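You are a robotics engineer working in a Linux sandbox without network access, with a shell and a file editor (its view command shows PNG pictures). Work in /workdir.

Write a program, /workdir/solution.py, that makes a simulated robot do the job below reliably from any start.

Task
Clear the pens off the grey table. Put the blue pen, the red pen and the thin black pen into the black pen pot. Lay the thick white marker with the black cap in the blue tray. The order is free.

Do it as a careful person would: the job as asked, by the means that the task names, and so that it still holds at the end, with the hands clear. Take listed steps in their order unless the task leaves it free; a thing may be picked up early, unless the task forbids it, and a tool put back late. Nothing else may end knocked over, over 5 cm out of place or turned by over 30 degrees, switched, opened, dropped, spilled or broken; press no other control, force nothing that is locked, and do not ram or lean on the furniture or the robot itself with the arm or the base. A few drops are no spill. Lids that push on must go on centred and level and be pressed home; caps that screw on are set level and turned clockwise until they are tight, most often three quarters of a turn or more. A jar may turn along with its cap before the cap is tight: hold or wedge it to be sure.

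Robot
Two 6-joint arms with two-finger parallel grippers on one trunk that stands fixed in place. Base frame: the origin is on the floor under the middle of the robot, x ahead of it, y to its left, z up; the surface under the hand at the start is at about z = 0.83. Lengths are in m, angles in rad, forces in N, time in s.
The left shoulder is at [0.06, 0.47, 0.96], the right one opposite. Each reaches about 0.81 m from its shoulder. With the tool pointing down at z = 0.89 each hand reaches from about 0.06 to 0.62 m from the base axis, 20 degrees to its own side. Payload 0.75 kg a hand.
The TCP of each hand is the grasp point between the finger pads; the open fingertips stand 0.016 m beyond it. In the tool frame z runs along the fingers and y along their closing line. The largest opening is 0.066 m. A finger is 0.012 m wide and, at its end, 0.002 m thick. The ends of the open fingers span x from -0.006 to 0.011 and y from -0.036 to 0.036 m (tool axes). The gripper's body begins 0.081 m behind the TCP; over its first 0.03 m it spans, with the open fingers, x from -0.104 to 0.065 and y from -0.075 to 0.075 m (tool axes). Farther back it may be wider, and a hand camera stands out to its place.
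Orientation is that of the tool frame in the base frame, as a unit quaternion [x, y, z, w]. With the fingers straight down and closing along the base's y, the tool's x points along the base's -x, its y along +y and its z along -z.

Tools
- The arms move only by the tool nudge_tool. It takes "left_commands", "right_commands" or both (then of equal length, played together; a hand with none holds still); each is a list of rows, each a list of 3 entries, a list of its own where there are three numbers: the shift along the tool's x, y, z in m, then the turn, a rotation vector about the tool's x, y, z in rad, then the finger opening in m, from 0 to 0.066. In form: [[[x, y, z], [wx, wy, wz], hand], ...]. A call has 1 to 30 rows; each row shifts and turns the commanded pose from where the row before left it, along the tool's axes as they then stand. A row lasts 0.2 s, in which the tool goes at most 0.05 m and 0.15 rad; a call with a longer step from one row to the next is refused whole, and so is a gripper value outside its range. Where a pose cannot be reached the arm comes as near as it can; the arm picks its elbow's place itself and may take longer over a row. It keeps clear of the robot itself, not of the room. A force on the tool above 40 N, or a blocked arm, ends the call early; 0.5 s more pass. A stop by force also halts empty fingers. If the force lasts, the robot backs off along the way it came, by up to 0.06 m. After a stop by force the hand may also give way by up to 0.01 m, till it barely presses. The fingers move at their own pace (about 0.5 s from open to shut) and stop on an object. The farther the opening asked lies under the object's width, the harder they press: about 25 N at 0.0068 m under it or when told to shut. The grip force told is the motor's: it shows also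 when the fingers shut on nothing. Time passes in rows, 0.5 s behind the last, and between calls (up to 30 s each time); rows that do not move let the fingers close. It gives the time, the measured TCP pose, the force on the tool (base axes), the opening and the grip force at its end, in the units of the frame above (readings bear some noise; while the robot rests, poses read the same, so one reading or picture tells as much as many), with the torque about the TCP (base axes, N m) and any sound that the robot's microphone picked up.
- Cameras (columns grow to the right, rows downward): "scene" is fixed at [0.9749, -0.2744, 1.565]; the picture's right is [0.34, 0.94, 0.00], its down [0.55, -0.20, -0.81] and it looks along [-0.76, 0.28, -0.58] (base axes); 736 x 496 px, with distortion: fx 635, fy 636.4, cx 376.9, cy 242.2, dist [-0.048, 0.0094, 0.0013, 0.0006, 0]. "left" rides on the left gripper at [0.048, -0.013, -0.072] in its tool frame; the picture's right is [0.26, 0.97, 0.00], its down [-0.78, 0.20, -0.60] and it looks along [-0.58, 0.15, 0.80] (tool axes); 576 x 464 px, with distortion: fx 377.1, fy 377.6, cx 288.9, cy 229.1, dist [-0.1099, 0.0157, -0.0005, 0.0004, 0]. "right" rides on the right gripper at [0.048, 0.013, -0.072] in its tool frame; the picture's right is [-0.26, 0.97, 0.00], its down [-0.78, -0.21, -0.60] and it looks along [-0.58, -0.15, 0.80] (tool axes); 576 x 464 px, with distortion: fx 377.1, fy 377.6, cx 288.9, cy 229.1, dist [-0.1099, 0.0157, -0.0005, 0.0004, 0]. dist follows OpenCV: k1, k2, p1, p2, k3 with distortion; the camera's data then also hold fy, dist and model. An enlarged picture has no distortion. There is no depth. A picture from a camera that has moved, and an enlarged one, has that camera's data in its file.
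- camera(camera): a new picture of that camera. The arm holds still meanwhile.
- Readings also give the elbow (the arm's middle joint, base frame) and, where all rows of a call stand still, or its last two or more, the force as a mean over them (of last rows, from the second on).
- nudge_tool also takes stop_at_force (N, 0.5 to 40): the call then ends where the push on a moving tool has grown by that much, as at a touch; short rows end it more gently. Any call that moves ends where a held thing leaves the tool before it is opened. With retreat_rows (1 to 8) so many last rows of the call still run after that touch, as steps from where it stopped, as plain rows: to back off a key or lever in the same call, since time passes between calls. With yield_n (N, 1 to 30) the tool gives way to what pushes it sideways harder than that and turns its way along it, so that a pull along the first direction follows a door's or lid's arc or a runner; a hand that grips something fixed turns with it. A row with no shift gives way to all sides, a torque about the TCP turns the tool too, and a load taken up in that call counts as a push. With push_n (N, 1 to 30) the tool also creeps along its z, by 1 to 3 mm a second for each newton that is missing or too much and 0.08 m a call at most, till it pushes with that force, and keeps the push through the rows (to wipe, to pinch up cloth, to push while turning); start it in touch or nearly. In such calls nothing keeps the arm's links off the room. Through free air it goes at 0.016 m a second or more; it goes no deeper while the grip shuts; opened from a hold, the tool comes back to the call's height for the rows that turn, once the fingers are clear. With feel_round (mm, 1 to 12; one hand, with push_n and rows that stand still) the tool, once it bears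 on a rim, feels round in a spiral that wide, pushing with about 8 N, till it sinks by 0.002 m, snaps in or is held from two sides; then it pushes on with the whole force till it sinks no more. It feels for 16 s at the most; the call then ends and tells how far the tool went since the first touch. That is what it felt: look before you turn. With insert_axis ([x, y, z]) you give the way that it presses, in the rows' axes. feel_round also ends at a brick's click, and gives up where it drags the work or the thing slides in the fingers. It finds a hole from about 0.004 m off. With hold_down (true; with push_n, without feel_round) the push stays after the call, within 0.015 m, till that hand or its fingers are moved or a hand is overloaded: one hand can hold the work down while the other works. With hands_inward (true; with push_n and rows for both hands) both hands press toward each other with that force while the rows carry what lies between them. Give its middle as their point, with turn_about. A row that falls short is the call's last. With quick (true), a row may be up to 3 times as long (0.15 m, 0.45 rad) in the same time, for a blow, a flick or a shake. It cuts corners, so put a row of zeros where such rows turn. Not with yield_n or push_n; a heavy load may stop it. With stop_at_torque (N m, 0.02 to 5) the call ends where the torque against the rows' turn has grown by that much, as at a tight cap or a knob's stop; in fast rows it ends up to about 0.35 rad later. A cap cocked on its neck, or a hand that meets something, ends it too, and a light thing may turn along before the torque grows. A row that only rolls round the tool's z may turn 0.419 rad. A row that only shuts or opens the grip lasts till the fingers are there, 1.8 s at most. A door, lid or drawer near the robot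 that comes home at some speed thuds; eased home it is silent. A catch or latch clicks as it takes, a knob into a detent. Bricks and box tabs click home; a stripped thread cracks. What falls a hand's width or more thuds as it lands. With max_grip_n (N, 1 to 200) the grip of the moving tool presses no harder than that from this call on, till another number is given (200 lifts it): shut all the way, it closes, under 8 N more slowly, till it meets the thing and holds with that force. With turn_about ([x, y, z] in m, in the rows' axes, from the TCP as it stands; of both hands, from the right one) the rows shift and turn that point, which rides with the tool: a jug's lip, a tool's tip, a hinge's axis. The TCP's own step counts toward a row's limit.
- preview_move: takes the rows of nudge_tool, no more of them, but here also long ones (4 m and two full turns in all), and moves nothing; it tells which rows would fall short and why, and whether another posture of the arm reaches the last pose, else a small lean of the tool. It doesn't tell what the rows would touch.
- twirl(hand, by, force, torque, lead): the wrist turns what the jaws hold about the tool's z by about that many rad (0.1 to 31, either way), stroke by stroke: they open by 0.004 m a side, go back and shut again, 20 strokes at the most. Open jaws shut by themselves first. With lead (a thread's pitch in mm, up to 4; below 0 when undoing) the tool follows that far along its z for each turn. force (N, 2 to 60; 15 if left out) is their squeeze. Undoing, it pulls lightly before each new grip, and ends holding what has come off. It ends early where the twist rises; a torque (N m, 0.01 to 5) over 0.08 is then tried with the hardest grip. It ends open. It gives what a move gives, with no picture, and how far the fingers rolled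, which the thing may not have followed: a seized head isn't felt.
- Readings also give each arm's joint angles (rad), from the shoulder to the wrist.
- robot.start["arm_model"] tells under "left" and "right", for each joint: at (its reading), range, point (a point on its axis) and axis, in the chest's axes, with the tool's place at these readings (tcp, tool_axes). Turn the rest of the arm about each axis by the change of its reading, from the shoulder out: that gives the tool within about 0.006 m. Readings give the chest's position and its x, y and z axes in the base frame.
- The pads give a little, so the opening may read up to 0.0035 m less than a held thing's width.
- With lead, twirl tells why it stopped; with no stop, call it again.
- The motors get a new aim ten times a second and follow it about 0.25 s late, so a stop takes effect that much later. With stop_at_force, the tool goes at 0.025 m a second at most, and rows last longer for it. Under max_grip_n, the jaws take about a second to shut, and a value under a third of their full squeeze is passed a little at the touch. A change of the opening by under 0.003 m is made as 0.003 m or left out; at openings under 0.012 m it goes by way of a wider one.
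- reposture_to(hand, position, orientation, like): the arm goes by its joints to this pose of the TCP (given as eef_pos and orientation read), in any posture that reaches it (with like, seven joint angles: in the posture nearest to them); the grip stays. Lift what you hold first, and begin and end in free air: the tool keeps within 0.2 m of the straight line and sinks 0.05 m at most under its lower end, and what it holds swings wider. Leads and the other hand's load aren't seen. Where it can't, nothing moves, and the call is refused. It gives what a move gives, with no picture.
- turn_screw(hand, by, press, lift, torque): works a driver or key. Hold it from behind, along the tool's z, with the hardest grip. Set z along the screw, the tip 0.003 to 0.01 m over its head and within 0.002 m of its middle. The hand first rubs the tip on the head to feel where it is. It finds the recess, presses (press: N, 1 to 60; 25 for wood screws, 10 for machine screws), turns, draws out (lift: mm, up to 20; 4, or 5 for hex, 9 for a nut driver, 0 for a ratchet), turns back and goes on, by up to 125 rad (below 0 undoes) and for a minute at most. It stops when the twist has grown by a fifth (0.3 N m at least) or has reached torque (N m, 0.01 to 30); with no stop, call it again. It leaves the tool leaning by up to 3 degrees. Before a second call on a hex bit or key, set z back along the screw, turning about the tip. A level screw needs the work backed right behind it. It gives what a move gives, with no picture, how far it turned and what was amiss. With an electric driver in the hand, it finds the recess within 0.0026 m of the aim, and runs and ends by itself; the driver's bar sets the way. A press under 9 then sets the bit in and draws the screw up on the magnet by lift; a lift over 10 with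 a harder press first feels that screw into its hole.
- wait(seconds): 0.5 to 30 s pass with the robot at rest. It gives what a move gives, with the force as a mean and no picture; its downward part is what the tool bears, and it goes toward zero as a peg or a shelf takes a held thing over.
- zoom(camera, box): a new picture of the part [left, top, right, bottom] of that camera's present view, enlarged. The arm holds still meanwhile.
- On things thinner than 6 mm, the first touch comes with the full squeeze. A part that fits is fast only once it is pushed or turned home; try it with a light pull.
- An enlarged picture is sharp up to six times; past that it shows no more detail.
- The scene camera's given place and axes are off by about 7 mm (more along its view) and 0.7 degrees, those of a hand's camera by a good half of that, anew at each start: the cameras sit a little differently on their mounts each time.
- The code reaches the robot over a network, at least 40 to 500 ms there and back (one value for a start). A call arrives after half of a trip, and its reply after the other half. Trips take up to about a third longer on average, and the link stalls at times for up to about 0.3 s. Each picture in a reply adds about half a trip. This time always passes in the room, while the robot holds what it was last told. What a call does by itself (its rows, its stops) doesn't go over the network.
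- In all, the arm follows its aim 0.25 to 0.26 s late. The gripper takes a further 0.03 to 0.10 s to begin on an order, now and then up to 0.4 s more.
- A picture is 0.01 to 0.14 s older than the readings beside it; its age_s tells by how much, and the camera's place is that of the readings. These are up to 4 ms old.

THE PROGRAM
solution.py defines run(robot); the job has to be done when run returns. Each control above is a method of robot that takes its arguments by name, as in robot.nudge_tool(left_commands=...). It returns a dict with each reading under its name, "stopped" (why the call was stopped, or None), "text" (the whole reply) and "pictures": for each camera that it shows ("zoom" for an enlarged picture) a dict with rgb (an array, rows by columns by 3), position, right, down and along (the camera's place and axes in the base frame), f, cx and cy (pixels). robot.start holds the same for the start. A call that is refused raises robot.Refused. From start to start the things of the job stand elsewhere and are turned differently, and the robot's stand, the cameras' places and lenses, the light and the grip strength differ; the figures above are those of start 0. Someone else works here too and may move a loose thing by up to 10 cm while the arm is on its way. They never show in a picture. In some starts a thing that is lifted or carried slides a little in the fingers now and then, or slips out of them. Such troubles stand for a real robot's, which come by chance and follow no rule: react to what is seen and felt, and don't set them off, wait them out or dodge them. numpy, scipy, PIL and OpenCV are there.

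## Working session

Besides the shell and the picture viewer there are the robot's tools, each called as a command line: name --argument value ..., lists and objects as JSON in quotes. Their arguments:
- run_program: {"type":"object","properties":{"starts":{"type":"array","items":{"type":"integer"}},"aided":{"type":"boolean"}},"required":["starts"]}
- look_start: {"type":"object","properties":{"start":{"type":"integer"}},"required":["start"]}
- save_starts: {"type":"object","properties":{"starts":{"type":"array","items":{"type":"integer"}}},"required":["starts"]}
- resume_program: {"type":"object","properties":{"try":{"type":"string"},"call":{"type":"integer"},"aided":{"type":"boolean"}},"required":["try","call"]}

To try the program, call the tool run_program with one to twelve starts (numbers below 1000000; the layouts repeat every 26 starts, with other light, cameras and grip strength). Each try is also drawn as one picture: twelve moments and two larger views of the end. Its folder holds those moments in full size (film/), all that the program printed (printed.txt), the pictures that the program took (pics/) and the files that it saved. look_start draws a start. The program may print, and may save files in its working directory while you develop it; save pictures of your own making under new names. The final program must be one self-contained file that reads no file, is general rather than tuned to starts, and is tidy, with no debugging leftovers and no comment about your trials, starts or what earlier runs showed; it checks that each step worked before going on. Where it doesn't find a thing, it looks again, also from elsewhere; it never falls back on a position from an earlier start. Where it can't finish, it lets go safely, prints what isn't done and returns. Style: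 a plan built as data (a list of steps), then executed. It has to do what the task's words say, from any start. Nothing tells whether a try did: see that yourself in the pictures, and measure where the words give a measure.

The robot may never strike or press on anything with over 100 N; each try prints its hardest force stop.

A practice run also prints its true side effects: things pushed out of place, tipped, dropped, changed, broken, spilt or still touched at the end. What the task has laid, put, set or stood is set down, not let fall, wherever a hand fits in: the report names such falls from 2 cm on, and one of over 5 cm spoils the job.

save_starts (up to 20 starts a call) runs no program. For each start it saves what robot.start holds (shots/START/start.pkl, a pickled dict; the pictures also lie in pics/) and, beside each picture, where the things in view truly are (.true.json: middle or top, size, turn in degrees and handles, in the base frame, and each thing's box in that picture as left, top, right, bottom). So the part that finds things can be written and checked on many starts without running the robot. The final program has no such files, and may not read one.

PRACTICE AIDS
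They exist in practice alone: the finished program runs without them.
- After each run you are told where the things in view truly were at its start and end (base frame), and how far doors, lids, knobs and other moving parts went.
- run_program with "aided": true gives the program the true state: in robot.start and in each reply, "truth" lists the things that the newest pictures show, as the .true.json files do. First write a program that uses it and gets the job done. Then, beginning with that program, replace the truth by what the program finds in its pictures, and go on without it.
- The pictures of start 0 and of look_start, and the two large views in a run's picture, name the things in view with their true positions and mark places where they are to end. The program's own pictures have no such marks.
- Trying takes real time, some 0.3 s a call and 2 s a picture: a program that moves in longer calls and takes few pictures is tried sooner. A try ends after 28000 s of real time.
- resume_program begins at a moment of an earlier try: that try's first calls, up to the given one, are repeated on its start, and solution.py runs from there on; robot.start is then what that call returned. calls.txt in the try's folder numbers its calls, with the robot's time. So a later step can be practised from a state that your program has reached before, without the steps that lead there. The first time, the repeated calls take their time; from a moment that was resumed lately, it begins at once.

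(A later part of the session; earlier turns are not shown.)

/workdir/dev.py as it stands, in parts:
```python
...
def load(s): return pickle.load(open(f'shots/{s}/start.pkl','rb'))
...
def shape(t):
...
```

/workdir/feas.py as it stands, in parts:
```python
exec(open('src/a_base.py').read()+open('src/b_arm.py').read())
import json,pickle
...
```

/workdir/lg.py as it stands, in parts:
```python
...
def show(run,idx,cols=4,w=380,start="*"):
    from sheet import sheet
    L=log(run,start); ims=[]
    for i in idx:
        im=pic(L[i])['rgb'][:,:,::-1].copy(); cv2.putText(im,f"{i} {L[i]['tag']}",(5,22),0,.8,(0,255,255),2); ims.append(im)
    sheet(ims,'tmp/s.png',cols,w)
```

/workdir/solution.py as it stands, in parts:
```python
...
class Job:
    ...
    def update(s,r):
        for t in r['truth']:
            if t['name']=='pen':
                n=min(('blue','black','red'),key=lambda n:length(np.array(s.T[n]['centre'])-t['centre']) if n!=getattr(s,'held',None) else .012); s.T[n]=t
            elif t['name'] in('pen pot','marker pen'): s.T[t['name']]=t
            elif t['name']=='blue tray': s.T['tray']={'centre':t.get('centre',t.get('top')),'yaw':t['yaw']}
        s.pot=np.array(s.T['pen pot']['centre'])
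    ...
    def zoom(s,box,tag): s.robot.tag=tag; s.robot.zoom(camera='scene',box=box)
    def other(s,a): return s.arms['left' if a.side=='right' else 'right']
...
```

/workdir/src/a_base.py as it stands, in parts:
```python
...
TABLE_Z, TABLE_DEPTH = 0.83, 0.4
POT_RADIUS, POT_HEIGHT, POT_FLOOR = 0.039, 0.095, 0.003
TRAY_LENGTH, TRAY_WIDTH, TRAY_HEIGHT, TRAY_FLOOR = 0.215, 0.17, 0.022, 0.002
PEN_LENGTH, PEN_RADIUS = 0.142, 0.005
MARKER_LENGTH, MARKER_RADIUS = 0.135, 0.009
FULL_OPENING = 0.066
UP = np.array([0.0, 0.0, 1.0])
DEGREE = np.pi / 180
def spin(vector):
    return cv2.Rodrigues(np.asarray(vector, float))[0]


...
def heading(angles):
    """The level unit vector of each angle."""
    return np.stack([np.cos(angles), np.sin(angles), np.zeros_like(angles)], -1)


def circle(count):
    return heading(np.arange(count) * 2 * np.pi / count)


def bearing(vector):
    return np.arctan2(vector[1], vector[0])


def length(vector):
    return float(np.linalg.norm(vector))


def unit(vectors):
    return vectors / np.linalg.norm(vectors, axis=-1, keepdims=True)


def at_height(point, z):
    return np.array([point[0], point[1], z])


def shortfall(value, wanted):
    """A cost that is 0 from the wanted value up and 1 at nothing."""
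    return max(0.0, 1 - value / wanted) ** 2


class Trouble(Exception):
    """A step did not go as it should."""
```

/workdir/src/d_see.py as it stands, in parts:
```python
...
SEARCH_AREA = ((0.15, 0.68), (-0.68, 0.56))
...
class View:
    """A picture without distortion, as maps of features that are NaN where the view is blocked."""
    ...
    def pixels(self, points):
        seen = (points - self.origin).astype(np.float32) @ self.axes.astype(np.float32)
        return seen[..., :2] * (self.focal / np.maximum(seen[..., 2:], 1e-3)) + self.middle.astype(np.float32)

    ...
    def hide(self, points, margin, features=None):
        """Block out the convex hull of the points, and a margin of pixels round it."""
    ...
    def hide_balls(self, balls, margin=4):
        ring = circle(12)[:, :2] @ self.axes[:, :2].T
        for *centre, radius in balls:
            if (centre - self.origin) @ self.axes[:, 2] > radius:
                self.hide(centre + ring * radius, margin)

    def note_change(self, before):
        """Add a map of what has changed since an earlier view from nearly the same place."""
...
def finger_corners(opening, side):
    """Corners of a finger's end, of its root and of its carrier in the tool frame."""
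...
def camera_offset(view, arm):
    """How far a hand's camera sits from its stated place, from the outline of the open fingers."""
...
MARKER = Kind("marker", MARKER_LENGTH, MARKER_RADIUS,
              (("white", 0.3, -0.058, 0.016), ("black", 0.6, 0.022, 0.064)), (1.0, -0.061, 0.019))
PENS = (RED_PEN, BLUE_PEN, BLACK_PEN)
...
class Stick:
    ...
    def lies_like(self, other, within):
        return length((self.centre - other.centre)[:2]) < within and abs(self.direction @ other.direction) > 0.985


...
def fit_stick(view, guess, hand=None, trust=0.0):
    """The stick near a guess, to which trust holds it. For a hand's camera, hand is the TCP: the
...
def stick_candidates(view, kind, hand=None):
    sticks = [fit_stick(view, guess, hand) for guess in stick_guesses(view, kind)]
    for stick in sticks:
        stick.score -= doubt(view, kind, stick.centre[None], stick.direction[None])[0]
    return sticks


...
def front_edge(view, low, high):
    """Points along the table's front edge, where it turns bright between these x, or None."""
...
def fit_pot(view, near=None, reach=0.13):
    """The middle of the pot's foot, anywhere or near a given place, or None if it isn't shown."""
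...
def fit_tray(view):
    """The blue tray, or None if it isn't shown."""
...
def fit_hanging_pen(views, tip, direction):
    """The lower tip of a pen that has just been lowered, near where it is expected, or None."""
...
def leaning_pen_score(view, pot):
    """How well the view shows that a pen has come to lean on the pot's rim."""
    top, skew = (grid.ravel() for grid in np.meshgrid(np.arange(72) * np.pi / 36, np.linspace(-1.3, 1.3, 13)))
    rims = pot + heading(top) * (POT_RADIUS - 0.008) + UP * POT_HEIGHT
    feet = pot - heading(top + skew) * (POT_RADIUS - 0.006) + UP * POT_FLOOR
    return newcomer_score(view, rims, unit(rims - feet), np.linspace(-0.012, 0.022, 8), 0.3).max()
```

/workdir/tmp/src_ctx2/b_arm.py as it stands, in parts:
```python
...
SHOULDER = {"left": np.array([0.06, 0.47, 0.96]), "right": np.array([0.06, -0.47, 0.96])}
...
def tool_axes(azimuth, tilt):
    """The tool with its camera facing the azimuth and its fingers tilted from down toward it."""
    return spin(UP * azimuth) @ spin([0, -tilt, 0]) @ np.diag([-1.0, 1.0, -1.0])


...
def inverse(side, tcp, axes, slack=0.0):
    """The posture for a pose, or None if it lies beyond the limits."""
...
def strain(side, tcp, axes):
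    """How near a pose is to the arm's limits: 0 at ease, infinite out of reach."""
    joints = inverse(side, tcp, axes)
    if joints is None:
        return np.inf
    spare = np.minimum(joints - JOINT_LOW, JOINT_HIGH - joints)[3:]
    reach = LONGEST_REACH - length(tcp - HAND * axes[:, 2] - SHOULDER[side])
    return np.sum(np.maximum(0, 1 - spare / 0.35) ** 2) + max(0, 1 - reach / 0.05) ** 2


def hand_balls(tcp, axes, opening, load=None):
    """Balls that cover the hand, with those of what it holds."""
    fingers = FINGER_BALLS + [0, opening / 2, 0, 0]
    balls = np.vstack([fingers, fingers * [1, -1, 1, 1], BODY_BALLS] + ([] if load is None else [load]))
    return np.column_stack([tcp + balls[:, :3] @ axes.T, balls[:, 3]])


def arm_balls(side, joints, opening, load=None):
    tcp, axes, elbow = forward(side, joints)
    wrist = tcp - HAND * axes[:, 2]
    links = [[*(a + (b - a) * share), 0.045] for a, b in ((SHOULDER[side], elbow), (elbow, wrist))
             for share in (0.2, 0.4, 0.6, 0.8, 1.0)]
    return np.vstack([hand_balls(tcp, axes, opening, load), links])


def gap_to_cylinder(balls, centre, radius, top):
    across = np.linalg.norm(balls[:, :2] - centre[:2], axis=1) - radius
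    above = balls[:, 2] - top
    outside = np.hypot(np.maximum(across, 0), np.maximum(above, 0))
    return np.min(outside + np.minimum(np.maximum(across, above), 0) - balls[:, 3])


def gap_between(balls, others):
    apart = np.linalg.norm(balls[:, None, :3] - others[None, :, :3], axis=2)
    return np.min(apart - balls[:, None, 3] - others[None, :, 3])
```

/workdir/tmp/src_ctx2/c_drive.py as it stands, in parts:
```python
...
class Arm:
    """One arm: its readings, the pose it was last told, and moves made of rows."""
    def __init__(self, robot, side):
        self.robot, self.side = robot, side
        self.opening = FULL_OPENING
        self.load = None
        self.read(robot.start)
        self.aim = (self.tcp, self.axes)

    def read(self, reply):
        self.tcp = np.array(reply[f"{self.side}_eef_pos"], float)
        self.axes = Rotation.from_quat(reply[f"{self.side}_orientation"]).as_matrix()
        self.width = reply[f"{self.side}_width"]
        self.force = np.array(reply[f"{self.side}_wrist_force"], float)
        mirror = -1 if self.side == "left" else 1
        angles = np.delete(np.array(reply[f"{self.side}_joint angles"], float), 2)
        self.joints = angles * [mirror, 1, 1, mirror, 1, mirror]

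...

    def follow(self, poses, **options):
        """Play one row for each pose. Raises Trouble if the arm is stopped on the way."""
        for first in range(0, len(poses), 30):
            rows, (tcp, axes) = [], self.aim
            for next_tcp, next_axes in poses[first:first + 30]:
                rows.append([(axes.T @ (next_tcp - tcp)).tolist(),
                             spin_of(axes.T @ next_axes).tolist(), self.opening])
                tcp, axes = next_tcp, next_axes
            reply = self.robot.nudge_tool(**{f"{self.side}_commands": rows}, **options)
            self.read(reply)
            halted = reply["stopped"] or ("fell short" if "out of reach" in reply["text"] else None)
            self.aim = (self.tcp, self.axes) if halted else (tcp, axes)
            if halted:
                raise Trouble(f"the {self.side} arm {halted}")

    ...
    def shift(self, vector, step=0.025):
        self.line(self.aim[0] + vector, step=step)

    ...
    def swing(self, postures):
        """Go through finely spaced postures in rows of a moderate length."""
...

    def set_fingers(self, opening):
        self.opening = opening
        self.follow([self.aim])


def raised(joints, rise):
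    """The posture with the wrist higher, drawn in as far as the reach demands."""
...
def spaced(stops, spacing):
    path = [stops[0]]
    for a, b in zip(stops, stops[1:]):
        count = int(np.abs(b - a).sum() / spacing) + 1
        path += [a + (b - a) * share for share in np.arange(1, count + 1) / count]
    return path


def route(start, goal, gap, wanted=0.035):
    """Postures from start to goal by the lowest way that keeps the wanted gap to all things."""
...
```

```bash
cd /workdir && python3 - <<'EOF'
s=open('src/b_arm.py').read()
s=s.replace("    return np.sum(np.maximum(0, 1 - spare / 0.35) ** 2) + max(0, 1 - reach / 0.05) ** 2","    return sum(shortfall(angle, 0.35) for angle in spare) + shortfall(reach, 0.05)")
s=s.replace('''def arm_balls(side, joints, opening, load=None):
''','''def arm_balls(side, joints, opening, load=None):
    """The hand's balls, followed by ten for the upper arm and the forearm."""
''')
open('src/b_arm.py','w').write(s)
s=open('src/c_drive.py').read()
s=s.replace('''        self.load = None
        self.read(robot.start)''','''        self.load = None  # Balls in the tool frame that cover what it holds.
        self.partner = None
        self.read(robot.start)''')
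s=s.replace('''        self.force = np.array(reply[f"{self.side}_wrist_force"], float)
''','')
s=s.replace('''            self.read(reply)
            halted''','''            self.read(reply)
            self.partner.read(reply)
            halted''')
s=s.replace('''raise Trouble(f"the {self.side} arm {halted}")''','''raise Trouble(f"the {self.side} arm was halted: {halted}")''').replace('("fell short" if','("out of reach" if')
s=s.replace('''    def follow(self''','''    def posture(self):
        """The joint angles of the pose it was last told."""
        joints = inverse(self.side, *self.aim, slack=0.25)
        return self.joints if joints is None else joints

    def lag(self):
        """How far the hand stays above where it was told to be."""
        return self.tcp[2] - self.aim[0][2]

    def follow(self''')
s=s.replace('''    def set_fingers(self''','''    def rise(self, height):
        self.swing(spaced([self.posture(), raised(self.posture(), height)], 0.025))

    def feel_down(self, expected, margin=0.012):
        """Step down until the hand stops following, within a margin of the TCP's expected height."""
        while self.tcp[2] > expected - margin:
            before = self.tcp[2]
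            self.shift(-0.003 * UP)
            stalled = before - self.tcp[2] < 0.0008 and self.lag() > 0.003
            if stalled and self.tcp[2] < expected + margin:
                return
            if self.lag() > 0.016:
                raise Trouble("something is under the hand")

    def set_fingers(self''')
s=s.replace("def follow(self, poses, **options):","def follow(self, poses):").replace(": rows}, **options)",": rows})")
open('src/c_drive.py','w').write(s)
EOF
cat > src/e_table.py <<'EOF'

# ---------------------------------------------------------------- what is known of the table

class Table:
    """Where the things were last seen, and the pictures that tell it."""

    def __init__(self, robot, arms):
        self.robot, self.arms = robot, arms
        self.scene = View(robot.start["pictures"]["scene"])
        self.scene_error = np.zeros(3)
        self.mounts = {side: (np.zeros(3), 0.0) for side in arms}
        self.pot = self.tray = self.edge = None
        self.sticks = {}
        self.placed = set()
        self.ghosts = []  # Sticks that a closer look did not bear out.

    def view(self, camera):
        """A new picture with the arms blocked out."""
        view = View(self.robot.camera(camera=camera)["pictures"][camera])
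        if camera == "scene":
            view.origin += self.scene_error
        else:
            arm = self.arms[camera]
            if arm.width > 0.03 and self.mounts[camera][1] < 0.9:
                self.mounts[camera] = max(self.mounts[camera], camera_offset(view, arm), key=lambda fit: fit[1])
            view.origin += arm.axes @ self.mounts[camera][0]
            for side in (1, -1):
                view.hide(arm.tcp + finger_corners(arm.width, side) @ arm.axes.T, 6)
            if arm.load is not None:
                view.hide_balls(np.column_stack([arm.tcp + arm.load[:, :3] @ arm.axes.T, arm.load[:, 3]]))
        return self.without_arms(view, but=camera)

    def without_arms(self, view, but=None):
        for arm in self.arms.values():
            if arm.side != but:
                view.hide_balls(arm_balls(arm.side, arm.joints, arm.opening))
        return view

    def pot_views(self, side):
        """Pictures of the pot and the room above it, by that hand's camera and by the scene camera."""
        views = [self.view(side)]
        room = self.pot + np.vstack([circle(8) * 0.13, circle(8) * 0.07 + UP * 0.26])
        corners = self.scene.pixels(room) - 20
        rows, columns = np.array(self.scene.colour.shape[:2]) - 40
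        box = np.clip([*corners.min(0), *corners.max(0)], 0, [columns, rows] * 2).astype(int)
        if min(box[2:] - box[:2]) > 60:
            enlarged = View(self.robot.zoom(camera="scene", box=box.tolist())["pictures"]["zoom"])
            enlarged.origin += self.scene_error
            views.append(self.without_arms(enlarged))
        return views

    def survey(self, camera, kinds=None):
        """Take a picture and note all that it shows. Returns the sticks seen, by kind."""
        view = self.view(camera)
        hand = self.arms[camera].tcp if camera in self.arms else None
        pot = tray = None
        if hand is None or self.pot is None or length((self.pot - hand)[:2]) < 0.25:
            pot = fit_pot(view, None if hand is None else self.pot)
        if hand is None or self.tray is None or length((self.tray.centre - hand)[:2]) < 0.25:
            tray = fit_tray(view)
        edge = front_edge(view, *((0.15, 0.4) if self.edge is None else (self.edge - 0.04, self.edge + 0.04)))
        if edge is not None and (hand is None or self.edge is None):
            self.edge = edge[:, 0].mean()
        self.hide_surroundings(view, self.pot if pot is None else pot, edge)
        seen = {}
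        for kind in kinds or [kind for kind in (MARKER, *PENS) if kind == MARKER or kind not in self.placed]:
            sticks = stick_candidates(view, kind, hand)
            for stick, ghost in product(sticks, self.ghosts):
                stick.score -= 0.2 * (ghost.kind == kind and ghost.lies_like(stick, 0.04))
            best = max(sticks, key=lambda stick: stick.score, default=None)
            if best and best.score > 0.45:
                seen[kind] = best
                view.hide_balls(best.balls() + [0, 0, 0, 0.002], 1)
        self.pot = self.pot if pot is None else pot
        self.tray = tray or self.tray
        self.sticks.update(seen)
        return seen

    def hide_surroundings(self, view, pot, edge):
        """Block out the pot with what stands in it, and the dark ground in front of the table."""
        if pot is not None:
            view.hide(np.vstack([pot + circle(16) * 0.042 + UP * z for z in (0, POT_HEIGHT)]), 1)
            if self.placed - {MARKER}:
                view.hide(np.vstack([pot + circle(16) * 0.042 + UP * POT_HEIGHT,
                                     pot + circle(16) * 0.065 + UP * 0.135]), 1)
        if edge is None and self.edge is not None:
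            edge = np.linspace(*([self.edge - 0.02, y, TABLE_Z] for y in SEARCH_AREA[1]), 100)
        if edge is not None:
            view.hide(np.vstack([edge - [depth, 0, 0] for depth in np.arange(0, 0.3, 0.02)]), 2, ["black"])

    def track(self, arm, stick):
        """The stick as the hand's camera shows it now, near where it was, or None."""
        view = self.view(arm.side)
        self.hide_surroundings(view, self.pot, None)
        found = fit_stick(view, stick, arm.tcp, trust=1.0)
        return found if found.score > 0.4 else None

    def calibrate(self, rough, close, unchanged):
        """Learn the scene camera's error from a stick that it showed and a hand then saw from close by.
        The pot and the tray are moved by it as far as they are still as the scene camera showed them."""
        error = (close.centre - rough.centre) * [1, 1, 0]
        if close.lies_like(rough, 0.045) and length(self.scene_error + error) < 0.045:
            self.scene_error = self.scene_error + error
            if any(self.pot is thing for thing in unchanged):
                self.pot = self.pot + error
            for thing in (self.tray, *self.sticks.values()):
                if any(thing is other for other in unchanged):
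                    thing.centre = thing.centre + error

    def gap(self, balls):
        """How far the balls of a hand keep from the pot, the arms' bases and what stands behind the table."""
        back = 0.62 if self.edge is None else max(0.62, self.edge + TABLE_DEPTH - 0.02)
        gaps = [back - np.max(balls[:, 0] + balls[:, 3]), self.gap_to_pot(balls)]
        return min(gaps + [gap_to_cylinder(balls, shoulder, 0.085, 1.02) for shoulder in SHOULDER.values()])

    def gap_to_pot(self, balls):
        if self.pot is None:
            return np.min(balls[:, 2] - balls[:, 3]) - TABLE_Z - POT_HEIGHT
        if self.placed - {MARKER}:
            return gap_to_cylinder(balls, self.pot, POT_RADIUS + 0.012, TABLE_Z + 0.135)
        return gap_to_cylinder(balls, self.pot, POT_RADIUS, TABLE_Z + POT_HEIGHT)

    def low_things(self, but):
        """Balls that cover the tray's walls and all sticks but one."""
        things = [stick for kind, stick in self.sticks.items() if kind != but] + [self.tray]
        return np.vstack([thing.balls() for thing in things if thing] + [[0.0, 0.0, 0.0, 0.0]])

EOF
cat > src/f_plan.py <<'EOF'

# ---------------------------------------------------------------- choosing poses

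PINCH = np.array([0.005, 0.0, 0.0125])  # Where the fingertips hold a stick, in the tool frame.
CAMERA = {"left": np.array([0.048, -0.013, -0.072]), "right": np.array([0.048, 0.013, -0.072])}
SIGHT = {"left": np.array([-0.47, 0.13, 0.873]), "right": np.array([-0.47, -0.13, 0.873])}
PEN_HIGH, PEN_HOVER = TABLE_Z + 0.21, TABLE_Z + 0.145  # Heights of a held pen's tip over the pot.


@dataclass
class Grasp:
    """A way to take a stick. The fingers slant toward the azimuth, where the stick's middle lies at
    the distance reach; they may also be rolled round the stick."""
    stick: Stick
    side: str
    azimuth: float
    tilt: float
    roll: float
    reach: float
    opening: float

    def along(self):
        """The stick's direction away from the hand."""
        return self.stick.direction * np.sign(self.stick.direction @ heading(self.azimuth))

    def pose(self):
        along = self.along()
        axes = spin(along * self.roll) @ tool_axes(bearing(along), self.tilt)
        return self.stick.centre - self.reach * along - axes @ PINCH, axes


def held_point(tilt, distance):
    """The point of a held stick at a distance from the pinch, in the tool frame."""
    return PINCH + np.multiply.outer(distance, [-np.cos(tilt), 0.0, np.sin(tilt)])


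def upright_axes(side, pot, tilt):
    """The easiest way to hold a pen over and in the pot: its cost and the tool's axes. The pen's top
    leans away from the hand if it can, so that it falls clear of the fingers."""
    options = []
    for turn, lean in product((-75, -60, -45, -30, -15, 15, 30, 45, 60, 75), (8, 0, -10, -20)):
        pointing = bearing(pot - SHOULDER[side]) + turn * DEGREE
        axes = tool_axes(pointing + np.pi, tilt + (lean - 90) * DEGREE)
        cost = max(strain(side, at_height(pot, z) - axes @ held_point(tilt, 0.114), axes)
                   for z in (TABLE_Z, PEN_HIGH))
        options.append((cost + abs(lean - 8) / 20 + 0.3 * (1 - np.cos(pointing)), axes))
    return min(options, key=lambda option: option[0])


def level_axes(side, tray, tilt):
    """The easiest way to hold the marker along the tray: its cost and the tool's axes."""
    options = []
    for end, turn in product((0, np.pi), (0, 15, -15, 30, -30, 45, -45)):
        axes = tool_axes(tray.yaw + end + turn * DEGREE, tilt)
        cost = max(strain(side, tray.centre + UP * z - axes @ PINCH, axes) for z in (0.01, 0.16))
        options.append((cost + abs(turn) / 40, axes))
    return min(options, key=lambda option: option[0])


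def choose_grasp(table, stick, failed, favoured=None):
    """The grasp that is easiest to reach and to deliver from, and keeps clear of the neighbours."""
    if stick.kind == MARKER:
        tilts, reaches, openings = (15, 5, 25, 35), (0.0, 0.015, -0.015), (0.048, 0.034)
    else:
        tilts, reaches, openings = (35, 25, 15), (0.043, 0.033), (0.04, 0.028, 0.02)
    neighbours = table.low_things(but=stick.kind)
    best, lowest = None, np.inf
    for side, tilt in product(SHOULDER, tilts):
        delivery, _ = (level_axes(side, table.tray, tilt * DEGREE) if stick.kind == MARKER
                       else upright_axes(side, table.pot, tilt * DEGREE))
        for end, roll, reach, opening in product((0, np.pi), (0, 10, -10), reaches, openings):
            grasp = Grasp(stick, side, bearing(stick.direction) + end, tilt * DEGREE, roll * DEGREE, reach, opening)
            cost = (delivery + abs(tilt - tilts[0]) / 20 + abs(roll) / 10 + 50 * abs(reach - reaches[0])
                    + 30 * (openings[0] - opening))
            cost += sum(1.0 + 0.7 * (other.tilt == grasp.tilt) for other in failed
                        if other.stick.lies_like(stick, 0.03) and alike(other, grasp))
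            cost += 0.6 * (favoured is not None and not alike(favoured, grasp))
            tcp, axes = grasp.pose()
            if cost < lowest:
                cost += strain(side, tcp, axes) + 0.3 * strain(side, tcp - 0.09 * axes[:, 2], axes)
            if cost < lowest:
                way = np.vstack([hand_balls(tcp - back * axes[:, 2], axes, opening) for back in (0, 0.03, 0.09)])
                swept = np.vstack([way] + [hand_balls(tcp, axes, opening * share) for share in (0.3, 0.65)])
                cost += 3 * shortfall(table.gap(way), 0.03) + 2 * shortfall(gap_between(swept, neighbours), 0.008)
                cost += min(shortfall((tcp + axes @ PINCH)[0] - (table.edge or 0.2) + 0.01, 0.025), 1.5)
            if cost < lowest:
                best, lowest = grasp, cost
    if best is None:
        raise Trouble(f"the {stick.kind.name} is out of reach")
    return best


def alike(grasp, other):
    return grasp.side == other.side and np.cos(grasp.azimuth - other.azimuth) > 0.7


def choose_vantage(side, point, distance, facing, hindrance):
    """A pose from which the hand's camera sees the point from above, facing that way if it can.
    hindrance gives the further cost of a posture."""
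    best, lowest = None, np.inf
    for turn, tilt, farther in product(sorted(range(-165, 181, 15), key=abs), (10, 0, 20, 30), (0.0, 0.06)):
        axes = tool_axes(facing + turn * DEGREE, tilt * DEGREE)
        tcp = point - axes @ (SIGHT[side] * (distance + farther) + CAMERA[side])
        cost = abs(turn) / 60 + abs(tilt - 10) / 25 + 10 * farther
        if cost < lowest:
            cost += strain(side, tcp, axes)
        if cost < lowest:
            cost += hindrance(inverse(side, tcp, axes))
        if cost < lowest:
            best, lowest = (tcp, axes), cost
    if best is None:
        raise Trouble(f"the {side} hand can't get a view")
    return best

EOF
cat > src/g_job.py <<'EOF'

# ---------------------------------------------------------------- the job

class Job:
    """The moves of the task. Each raises Trouble where its own check fails."""

    def __init__(self, robot):
        self.robot = robot
        self.arms = {side: Arm(robot, side) for side in SHOULDER}
        left, right = self.arms.values()
        left.partner, right.partner = right, left
        self.table = Table(robot, self.arms)
        self.held = None  # The grasp by which a stick is being held.
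        self.failed_grasps = []

    # ---- getting about

    def gap(self, arm, joints):
        """How far a posture keeps from everything: the things, the table and the other arm."""
        balls = arm_balls(arm.side, joints, arm.opening, arm.load)
        return min(self.table.gap(balls[:-10]), self.table.gap_to_pot(balls[-10:]),
                   np.min(balls[:, 2] - balls[:, 3]) - TABLE_Z - TRAY_HEIGHT,
                   gap_between(balls, arm.partner.balls()) - 0.02)

    def travel(self, arm, tcp, axes):
        goal = inverse(arm.side, tcp, axes, slack=0.1)
        if goal is None:
            raise Trouble(f"the {arm.side} arm can't reach there")
        arm.swing(route(arm.posture(), goal, lambda joints: self.gap(arm, joints)))

    def park(self, *arms):
        for arm in arms or self.arms.values():
            place = np.array([0.28, 1.05 * SHOULDER[arm.side][1], 1.12])
            if length(arm.aim[0] - place) > 0.001:
                self.travel(arm, place, tool_axes(0.0, 0.0))

    def point_camera(self, arm, point, distance, facing, hindrance=lambda balls: 0.0):
        arm.opening = FULL_OPENING
        self.travel(arm, *choose_vantage(
            arm.side, point, distance, facing,
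            lambda joints: (5 * shortfall(self.gap(arm, joints), 0.035)
                            + hindrance(arm_balls(arm.side, joints, arm.opening)))))

    # ---- finding and taking

    def search(self, kind):
        """Find a stick, and the pot and the tray: by the scene camera, else by the hands' cameras.
        Also tells whether the scene camera found it."""
        table = self.table
        self.park()
        last = table.sticks.get(kind)
        found = table.survey("scene").get(kind)
        by_scene = found is not None
        middle = (table.edge or 0.25) + 0.15
        spots = [np.array([middle, y, TABLE_Z]) for y in (0.3, -0.28, 0.0)]
        spots = [spot for spot in (last and last.centre, table.pot) if spot is not None] + spots
        for turn, spot in product((0.0, np.pi / 2), spots):
            if found and table.tray and table.pot is not None:
                return found, by_scene
            arm = self.arms["left" if spot[1] > 0 else "right"]
            self.park(arm.partner)
            facing = bearing(table.scene.origin - spot) + turn
            self.point_camera(arm, at_height(spot, TABLE_Z), 0.4, facing)
            seen = table.survey(arm.side)
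            found = found or seen.get(kind)
        raise Trouble(f"the {kind.name} or its place was not found")

    def look_closely(self, kind):
        """Find the stick, look at it with the hand that will take it, and return the grasp."""
        table = self.table
        stick, by_scene = self.search(kind)
        grasp = choose_grasp(table, stick, self.failed_grasps)
        for _ in range(4):
            arm, known = self.arms[grasp.side], [table.pot, table.tray, *table.sticks.values()]
            self.park(arm.partner)
            self.point_camera(arm, stick.centre, 0.23, grasp.azimuth)
            close = table.survey(arm.side).get(kind)
            if close is None:
                table.ghosts.append(stick)
                self.failed_grasps.append(grasp)
                raise Trouble(f"the {kind.name} is not where it was seen")
            if by_scene:
                table.calibrate(stick, close, known)
            former, grasp = grasp, choose_grasp(table, close, self.failed_grasps, favoured=grasp)
            if alike(former, grasp) and length(close.centre - stick.centre) < 0.05:
                break
            stick, by_scene = close, False
        return grasp

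    def take(self, kind):
        grasp = self.look_closely(kind)
        self.failed_grasps.append(grasp)
        arm = self.arms[grasp.side]
        self.park(arm.partner)
        arm.opening = grasp.opening
        tcp, axes = grasp.pose()
        self.travel(arm, tcp - 0.09 * axes[:, 2], axes)
        for _ in range(3):
            arm.line(tcp - 0.03 * axes[:, 2], axes)
            grasp.stick = self.table.track(arm, grasp.stick) or self.lost(kind)
            tcp, _ = grasp.pose()
            tcp = tcp + (axes - arm.axes) @ PINCH
            arm.shift(tcp + 0.016 * UP - arm.tcp)
            arm.shift(tcp + 0.009 * UP - arm.tcp)
            arm.feel_down(tcp[2])
            arm.shift((0.011 if kind == MARKER else 0.004) * UP)
            grasp.stick = self.table.track(arm, grasp.stick) or grasp.stick
            offset = grasp.stick.centre - arm.tcp - arm.axes @ PINCH
            grasp_reach, aside = offset @ grasp.along(), offset @ np.cross(UP, grasp.along())
            if abs(aside) < grasp.opening / 2 - kind.radius - 0.002 and abs(grasp_reach - grasp.reach) < 0.014:
                break
        else:
            raise Trouble(f"the fingers don't get round the {kind.name}")
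        arm.set_fingers(0.0)
        if not 1.2 * kind.radius < arm.width < 2 * kind.radius + 0.004:
            arm.set_fingers(grasp.opening)
            raise Trouble(f"the fingers missed the {kind.name}")
        grasp.reach, self.held = grasp_reach, grasp
        along = grasp.reach + np.linspace(-0.5, 0.5, 15) * kind.length
        arm.load = np.column_stack([held_point(grasp.tilt, along), np.full(15, kind.radius + 0.003)])
        arm.line(tcp - 0.03 * axes[:, 2] + 0.05 * UP)
        self.check_hold()
        self.failed_grasps.pop()
        del self.table.sticks[kind]

    def lost(self, kind):
        raise Trouble(f"the {kind.name} is no longer in front of the fingers")

    def check_hold(self):
        arm, kind = self.arms[self.held.side], self.held.stick.kind
        if arm.width < 0.7 * kind.radius:
            self.held = arm.load = None
            raise Trouble(f"the {kind.name} slipped out of the fingers")

    def let_go(self, opening):
        arm = self.arms[self.held.side]
        self.held = arm.load = None
        arm.set_fingers(opening)

    def set_down(self, tcp, axes):
        """Lower the held stick until it lies at this pose of the hand, and let go of it."""
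        arm, opening = self.arms[self.held.side], self.held.opening
        arm.line(tcp + 0.02 * UP, axes)
        arm.shift(tcp + 0.008 * UP - arm.tcp)
        arm.feel_down(tcp[2], margin=0.009)
        arm.shift(0.005 * UP)
        self.let_go(opening)
        arm.shift(0.02 * UP)
        arm.rise(0.08)

    def deliver(self, delivery):
        """Bring the held stick to its place; begin again from above as long as it is still held."""
        for _ in range(3):
            try:
                return delivery(self.arms[self.held.side])
            except Trouble as trouble:
                if not self.held:
                    raise
                self.check_hold()
                print(f"Trying again: {trouble}.")
                self.clear_hands()
        raise Trouble(f"the {self.held.stick.kind.name} could not be brought to its place")

    # ---- the marker

    def lay_marker(self):
        self.take(MARKER)
        self.deliver(self.lay_in_tray)
        marker, _ = self.search(MARKER)
        if self.table.tray.room(marker.balls()[:, :3]) < MARKER_RADIUS:
            raise Trouble("the marker does not lie in the tray")
        self.table.placed.add(MARKER)

    def lay_in_tray(self, arm):
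        table, grasp = self.table, self.held

        def pose():
            _, axes = level_axes(arm.side, table.tray, grasp.tilt)
            resting = at_height(table.tray.centre, TABLE_Z + TRAY_FLOOR + MARKER_RADIUS)
            return resting - axes @ held_point(grasp.tilt, grasp.reach), axes

        tcp, axes = pose()
        self.travel(arm, tcp + 0.15 * UP, axes)
        from_afar = fit_tray(table.view("scene"))
        table.tray = fit_tray(table.view(arm.side)) or from_afar or table.tray
        tcp, axes = pose()
        self.travel(arm, tcp + 0.045 * UP, axes)
        now = fit_tray(table.view("scene"))
        if now and from_afar and length(now.centre - from_afar.centre) > 0.02:
            table.tray = now
            raise Trouble("the tray has been moved")
        self.check_hold()
        self.set_down(tcp, axes)

    # ---- the pens

    def pot_pen(self, kind):
        self.take(kind)
        self.deliver(self.stand_in_pot)
        self.table.placed.add(kind)

    def watch_pot(self, observer, before=None):
        """Views of the pot, each shifted so that the pot stands where it is taken to be."""
        table, shown = self.table, []
        views = table.pot_views(observer.side)
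        for index, view in enumerate(views):
            if before:
                view.note_change(before[index])
            pot = fit_pot(view, table.pot)
            if pot is not None:
                shown.append((view, pot))
        if not shown:
            table.survey("scene", [MARKER])
            raise Trouble("the pot is not to be seen")
        if all(length((pot - table.pot)[:2]) > 0.04 for _, pot in shown):
            table.pot = at_height(shown[-1][1], TABLE_Z)
            raise Trouble("the pot has been moved")
        for view, pot in shown:
            view.origin = view.origin + table.pot - pot
        return [view for view, pot in shown if length((pot - table.pot)[:2]) <= 0.04]

    def stand_in_pot(self, arm):
        table, grasp, observer = self.table, self.held, arm.partner
        _, axes = upright_axes(arm.side, table.pot, grasp.tilt)
        tip = held_point(grasp.tilt, grasp.reach + PEN_LENGTH / 2)
        upward = axes @ unit(PINCH - tip)

        def tcp_for(z):
            """The TCP that brings the tip to this height, on a way down along the pen's own lean."""
            return at_height(table.pot, z) + upward * [1, 1, 0] * (z - TABLE_Z - POT_HEIGHT) * 0.7 - axes @ tip

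        self.park(observer)
        self.travel(arm, tcp_for(PEN_HIGH), axes)
        lowered = np.vstack([arm.balls() - [0, 0, drop, 0] for drop in (0.1, 0.2)])
        sight = np.column_stack([np.linspace(at_height(table.pot, PEN_HOVER), table.scene.origin, 30),
                                 np.full(30, 0.03)])
        self.point_camera(observer, table.pot + 0.1 * UP, 0.4, bearing(-axes[:, 2]),
                          lambda balls: (5 * shortfall(gap_between(balls, lowered), 0.06)
                                         + 0.7 * (gap_between(balls, sight) < 0)))
        self.robot.wait(seconds=0.5)
        before = table.pot_views(observer.side)
        arm.line(tcp_for(PEN_HOVER), step=0.015)
        self.check_hold()
        expected = arm.tcp + arm.axes @ tip
        seen = fit_hanging_pen(self.watch_pot(observer, before), expected, upward)
        if seen is None:
            raise Trouble("the held pen is not where it should hang")
        error = seen - (arm.aim[0] + axes @ tip)
        arm.line(tcp_for(PEN_HOVER) - error * [1, 1, 0])
        for height in (0.115, 0.09, 0.065, 0.04, 0.025, 0.015, 0.009, 0.003, -0.003, -0.009):
            arm.line(tcp_for(TABLE_Z + height) - error, step=0.012)
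            if arm.lag() > 0.012:
                break
        if height > 0.04:
            raise Trouble("the pen doesn't go into the pot")
        arm.shift(0.004 * UP)
        self.check_hold()
        self.let_go(0.026)
        arm.shift(0.02 * UP - 0.07 * axes[:, 2])
        arm.rise(0.05)
        if max(leaning_pen_score(view, table.pot) for view in self.watch_pot(observer, before)) < 0.5:
            raise Trouble("the pen is not seen standing in the pot")

    # ---- keeping order

    def clear_hands(self):
        """Raise the hands, with what they hold, above all that stands on the table."""
        for arm in self.arms.values():
            balls = arm.balls()[:-10]
            lacking = TABLE_Z + 0.15 - np.min(balls[:, 2] - balls[:, 3])
            if lacking > 0:
                arm.rise(lacking + 0.01)

    def recover(self):
        """After trouble: lay what is held back where it was taken, and get the hands out of the way."""
        for _ in range(3):
            try:
                if self.held:
                    self.check_hold()
                self.clear_hands()
                if self.held:
                    arm, (tcp, axes) = self.arms[self.held.side], self.held.pose()
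                    self.failed_grasps.append(self.held)
                    self.park(arm.partner)
                    self.travel(arm, tcp + 0.06 * UP, axes)
                    self.set_down(tcp, axes)
                return self.park()
            except (Trouble, self.robot.Refused) as trouble:
                print(f"While clearing the hands: {trouble}.")

    def review(self):
        """Look over the table with the hands clear, and strike off what is not in its place after all."""
        table = self.table
        self.park()
        seen = table.survey("scene", [MARKER, *PENS])
        for kind, stick in seen.items():
            in_tray = kind == MARKER and table.tray and table.tray.room(stick.balls()[:, :3]) > MARKER_RADIUS
            if stick.score > 0.6 and not in_tray:
                table.placed.discard(kind)


@dataclass
class Step:
    text: str
    kind: Kind
    action: Callable


def make_plan(job):
    """The marker first; then the pens, the nearest to the pot first, while that is still empty."""
    table = job.table

    def distance(kind):
        known = kind in table.sticks and table.pot is not None
        return length(table.sticks[kind].centre - table.pot) if known else np.inf

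    return [Step("lay the marker in the blue tray", MARKER, job.lay_marker)] + [
        Step(f"put the {kind.name} into the pen pot", kind, lambda kind=kind: job.pot_pen(kind))
        for kind in sorted(PENS, key=distance)]


def run(robot):
    job = Job(robot)

    def attempt(text, action):
        try:
            action()
        except (Trouble, robot.Refused) as trouble:
            print(f"Could not {text}: {trouble}.")
            job.recover()

    attempt("look over the table", job.review)
    plan = pending = make_plan(job)
    for _ in range(6):
        for step in pending:
            attempt(step.text, step.action)
        attempt("look over the table", job.review)
        pending = [step for step in plan if step.kind not in job.table.placed]
        if not pending:
            break
    print("Not done: " + "; ".join(step.text for step in pending) + "." if pending else "Done.")
EOF
cat > src/log.py <<'EOF'

# ---- development only
import pickle, traceback, sys, functools, time
_out=open('trace.txt','w'); _print=print; _spy=None
def T(*a):
    _print('[%3d %5.1f]'%(len(_spy.log)-1,_spy.state['time_s']),*a,file=_out,flush=True)
def print(*a): T('>>>',*a); _print(*a)
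def mm(x): return np.round(np.asarray(x)*1000).astype(int).tolist()
class Spy:
    def __init__(s,robot):
        s._r=robot; s.start=robot.start; s.Refused=robot.Refused; s.log=[]; s.state={}
        s.keep('start',{},robot.start)
    def keep(s,name,kw,r):
        if 'left_eef_pos' in r: s.state={k:v for k,v in r.items() if k not in('pictures','text','truth','arm_model')}
        pics={c:{**p,'rgb':cv2.imencode('.png',p['rgb'])[1]} for c,p in r.get('pictures',{}).items()}
        f=sys._getframe(); names=[]
        while f: names.append(f.f_code.co_name); f=f.f_back
        tag='/'.join(n for n in names[::-1] if n in vars(Job) and n[0]!='_' or n in('track','survey','feel_down'))
        s.log.append(dict(name=name,tag=tag,kw={k:v for k,v in kw.items() if 'commands' not in k},state=s.state,pictures=pics,truth=r.get('truth'),text=r.get('text','')))
        for line in r.get('text','').split('\n'):
            if name=='nudge_tool' and not line.startswith(('time_s','left','right','chest')): T('     text:',line[:200])
    def __getattr__(s,name):
        f=getattr(s._r,name)
        def call(**kw):
            r=f(**kw); s.keep(name,kw,r); return r
        return call
def wrap(owner,name,show):
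    f=owner[name] if isinstance(owner,dict) else getattr(owner,name)
    def g(*a,**k):
        r=f(*a,**k); T(name,show(r,*a,**k)); return r
    owner.__setitem__(name,g) if isinstance(owner,dict) else setattr(owner,name,g)
def S(s): return 'None' if s is None else '%s %s %.0f %.2f'%(s.kind.name[:4],mm(s.centre),np.degrees(bearing(s.direction)),s.score)
def keepstate(t): _spy.log[-1]['table']=dict(pot=t.pot,edge=t.edge,tray=t.tray and (t.tray.centre,t.tray.yaw),sticks={k.name:(s.centre,s.direction,s.score) for k,s in t.sticks.items()},placed=[k.name for k in t.placed],mounts=dict(t.mounts),scene_error=t.scene_error)
wrap(Table,'survey',lambda r,t,c,*a:(keepstate(t),'%s | %s | pot %s tray %s edge %s'%(c,' | '.join(S(s) for s in r.values()),t.pot is not None and mm(t.pot),t.tray and mm(t.tray.centre[:2]),t.edge and mm(t.edge)))[1])
def _tr(r,t,arm,s):
    keepstate(t); _spy.log[-1]['prior']=(s.kind.name,s.centre,s.direction)
    if r is None: return 'LOST'
    o=r.centre-arm.tcp-arm.axes@PINCH; d=r.direction*np.sign(r.direction@-arm.axes[:,0]); n=o-(o@d)*d
    return '%s moved %s reach %d aside %d below %d'%(S(r),mm(r.centre-s.centre),mm(o@d),mm(o@np.cross(UP,d)),mm(-n[2]))
wrap(Table,'track',_tr)
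wrap(Table,'calibrate',lambda r,t,*a:mm(t.scene_error))
wrap(globals(),'choose_grasp',lambda g,*a,**k:'%s az %.0f tilt %.0f roll %.0f reach %d open %d'%(g.side,np.degrees(g.azimuth),np.degrees(g.tilt),np.degrees(g.roll),mm(g.reach),mm(g.opening)))
wrap(globals(),'fit_hanging_pen',lambda r,v,tip,d:'%d views, expected %s off %s'%(len(v),mm(tip),r is not None and mm(r-tip)))
wrap(globals(),'leaning_pen_score',lambda r,*a:'%.2f'%r)
wrap(Arm,'set_fingers',lambda r,a,o:'%d -> %.1f F %s'%(mm(o),a.width*1000,_spy.state[a.side+'_wrist_force']))
wrap(Arm,'feel_down',lambda r,a,e,**k:'dz %.1f lag %.1f F %s'%((a.tcp[2]-e)*1000,a.lag()*1000,_spy.state[a.side+'_wrist_force']))
_lg=Job.let_go
def _letgo(j,o):
    a=j.arms[j.held.side]; T('let_go at',mm(a.tcp),'lag %.1f'%(a.lag()*1000),_spy.state[a.side+'_wrist_force'],'pot',mm(j.table.pot)); _lg(j,o)
Job.let_go=_letgo
_run=run
def run(robot):
    global _spy
    _spy=Spy(robot)
    try: _run(_spy)
    except Exception: print(traceback.format_exc())
    finally: T('end'); _print('calls',len(_spy.log),'time',_spy.state['time_s']); pickle.dump(_spy.log,open('log.pkl','wb'))
EOF
cat > build.sh <<'EOF'
#!/bin/bash
cd /workdir
cat src/a_base.py src/b_arm.py src/c_drive.py src/d_see.py src/e_table.py src/f_plan.py src/g_job.py > tmp/final.py
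if [ "$1" = final ]; then cp tmp/final.py solution.py; else cat tmp/final.py src/log.py > solution.py; fi
python3 -c "import ast;ast.parse(open('solution.py').read())" && wc -l solution.py
EOF
chmod +x build.sh; ./build.sh; python3 -m pyflakes tmp/final.py 2>&1 | head
```

```text
1348 solution.py
python3.13: No module named pyflakes
```

run_program --starts '[0,10]' --aided true

```text
start 0: the program ran to its end; ended at 299 s after 184 calls; force stops 1, the hardest at 40 N; side effects: none; picture: runs/008_start0/film.png
truly, at the start (base frame, m): pen middle [0.224, 0.343, 0.835], turned -75.0 degrees; pen pot middle [0.263, 0.16, 0.878], turned 178.0 degrees; pen middle [0.42, 0.293, 0.835], turned 95.0 degrees; pen middle [0.394, -0.003, 0.835], turned 26.0 degrees; marker pen middle [0.371, -0.1, 0.839], turned 25.0 degrees; blue tray top [0.312, -0.311, 0.832], turned 163.0 degrees; blue tray middle [0.312, -0.311, 0.841], turned 163.0 degrees; blank pink-grip toothbrush middle [0.572, 0.171, 0.843], turned 0.0 degrees; blank green-grip toothbrush middle [0.577, 0.209, 0.843], turned 0.0 degrees; blank orange-grip toothbrush middle [0.575, 0.133, 0.843], turned -1.0 degrees; blank toothbrush middle [0.572, 0.247, 0.843], turned -1.0 degrees; grey tray middle [0.575, 0.19, 0.841], turned -90.0 degrees
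truly, at the end (base frame, m): pen middle [0.282, 0.15, 0.901], turned -17.0 degrees; pen pot middle [0.261, 0.159, 0.878], turned 177.0 degrees; pen middle [0.274, 0.165, 0.893], turned -21.0 degrees; pen middle [0.264, 0.146, 0.894], turned 165.0 degrees; marker pen middle [0.294, -0.31, 0.843], turned 75.0 degrees; blue tray top [0.303, -0.311, 0.832], turned 164.0 degrees; blue tray middle [0.303, -0.311, 0.841], turned 164.0 degrees; belt switch middle [0.54, -0.635, 0.9], turned to 0.0 degrees (shut 0.0, open 60.0); sponge middle [0.52, -0.44, 0.846]; hex key middle [0.525, -0.53, 0.832], turned -10.0 degrees; belt speed dial middle [0.54, -0.7, 0.9], turned to 0.0 degrees (shut 0.0, open 120.0); lamp switch middle [0.54, -0.765, 0.9], turned to 60.0 degrees (shut 0.0, open 60.0)
truly, parts that move: belt switch turns from 0 (shut) to 60 (open) degrees: 0 at the start, 0 to 0 on the way, 0 at the end; belt speed dial turns from 0 (shut) to 120 (open) degrees: 0 at the start, 0 to 0 on the way, 0 at the end; lamp switch turns from 0 (shut) to 60 (open) degrees: 60 at the start, 60 to 60 on the way, 60 at the end
Could not put the blue pen into the pen pot: the left arm was halted: stopped in row 1 (left hand): the force on the tool passed its limit at 40 N (the readings are from after the stop); the commanded pose is now the measured one.
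Done.
calls 185 time 298.5

start 10: the program ran to its end; ended at 286 s after 183 calls; force stops 0; side effects: none; picture: runs/008_start10/film.png
truly, at the start (base frame, m): pen middle [0.311, 0.128, 0.835], turned -149.0 degrees; pen pot middle [0.339, 0.002, 0.878], turned -64.0 degrees; pen middle [0.428, 0.252, 0.835], turned 69.0 degrees; pen middle [0.461, -0.005, 0.835], turned 74.0 degrees; marker pen middle [0.387, -0.222, 0.839], turned 130.0 degrees; blue tray top [0.345, -0.433, 0.832], turned 158.0 degrees; blue tray middle [0.345, -0.433, 0.841], turned 158.0 degrees; blank pink-grip toothbrush middle [0.622, 0.071, 0.843], turned 0.0 degrees; blank toothbrush middle [0.622, 0.147, 0.843], turned -1.0 degrees; blank green-grip toothbrush middle [0.627, 0.109, 0.843], turned 0.0 degrees
truly, at the end (base frame, m): pen middle [0.344, -0.011, 0.893], turned 165.0 degrees; pen pot middle [0.339, 0.002, 0.878], turned -64.0 degrees; pen middle [0.353, -0.001, 0.896], turned -17.0 degrees; pen middle [0.342, 0.016, 0.894], turned -164.0 degrees; marker pen middle [0.331, -0.444, 0.844], turned 66.0 degrees; blue tray top [0.327, -0.426, 0.832], turned 157.0 degrees; blue tray middle [0.327, -0.426, 0.841], turned 157.0 degrees; sponge middle [0.57, -0.54, 0.846]; hex key middle [0.575, -0.63, 0.832], turned -10.0 degrees
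truly, parts that move: belt switch turns from 0 (shut) to 60 (open) degrees: 0 at the start, 0 to 0 on the way, 0 at the end
Could not lay the marker in the blue tray: the marker is no longer in front of the fingers.
Done.
calls 184 time 283.9
```

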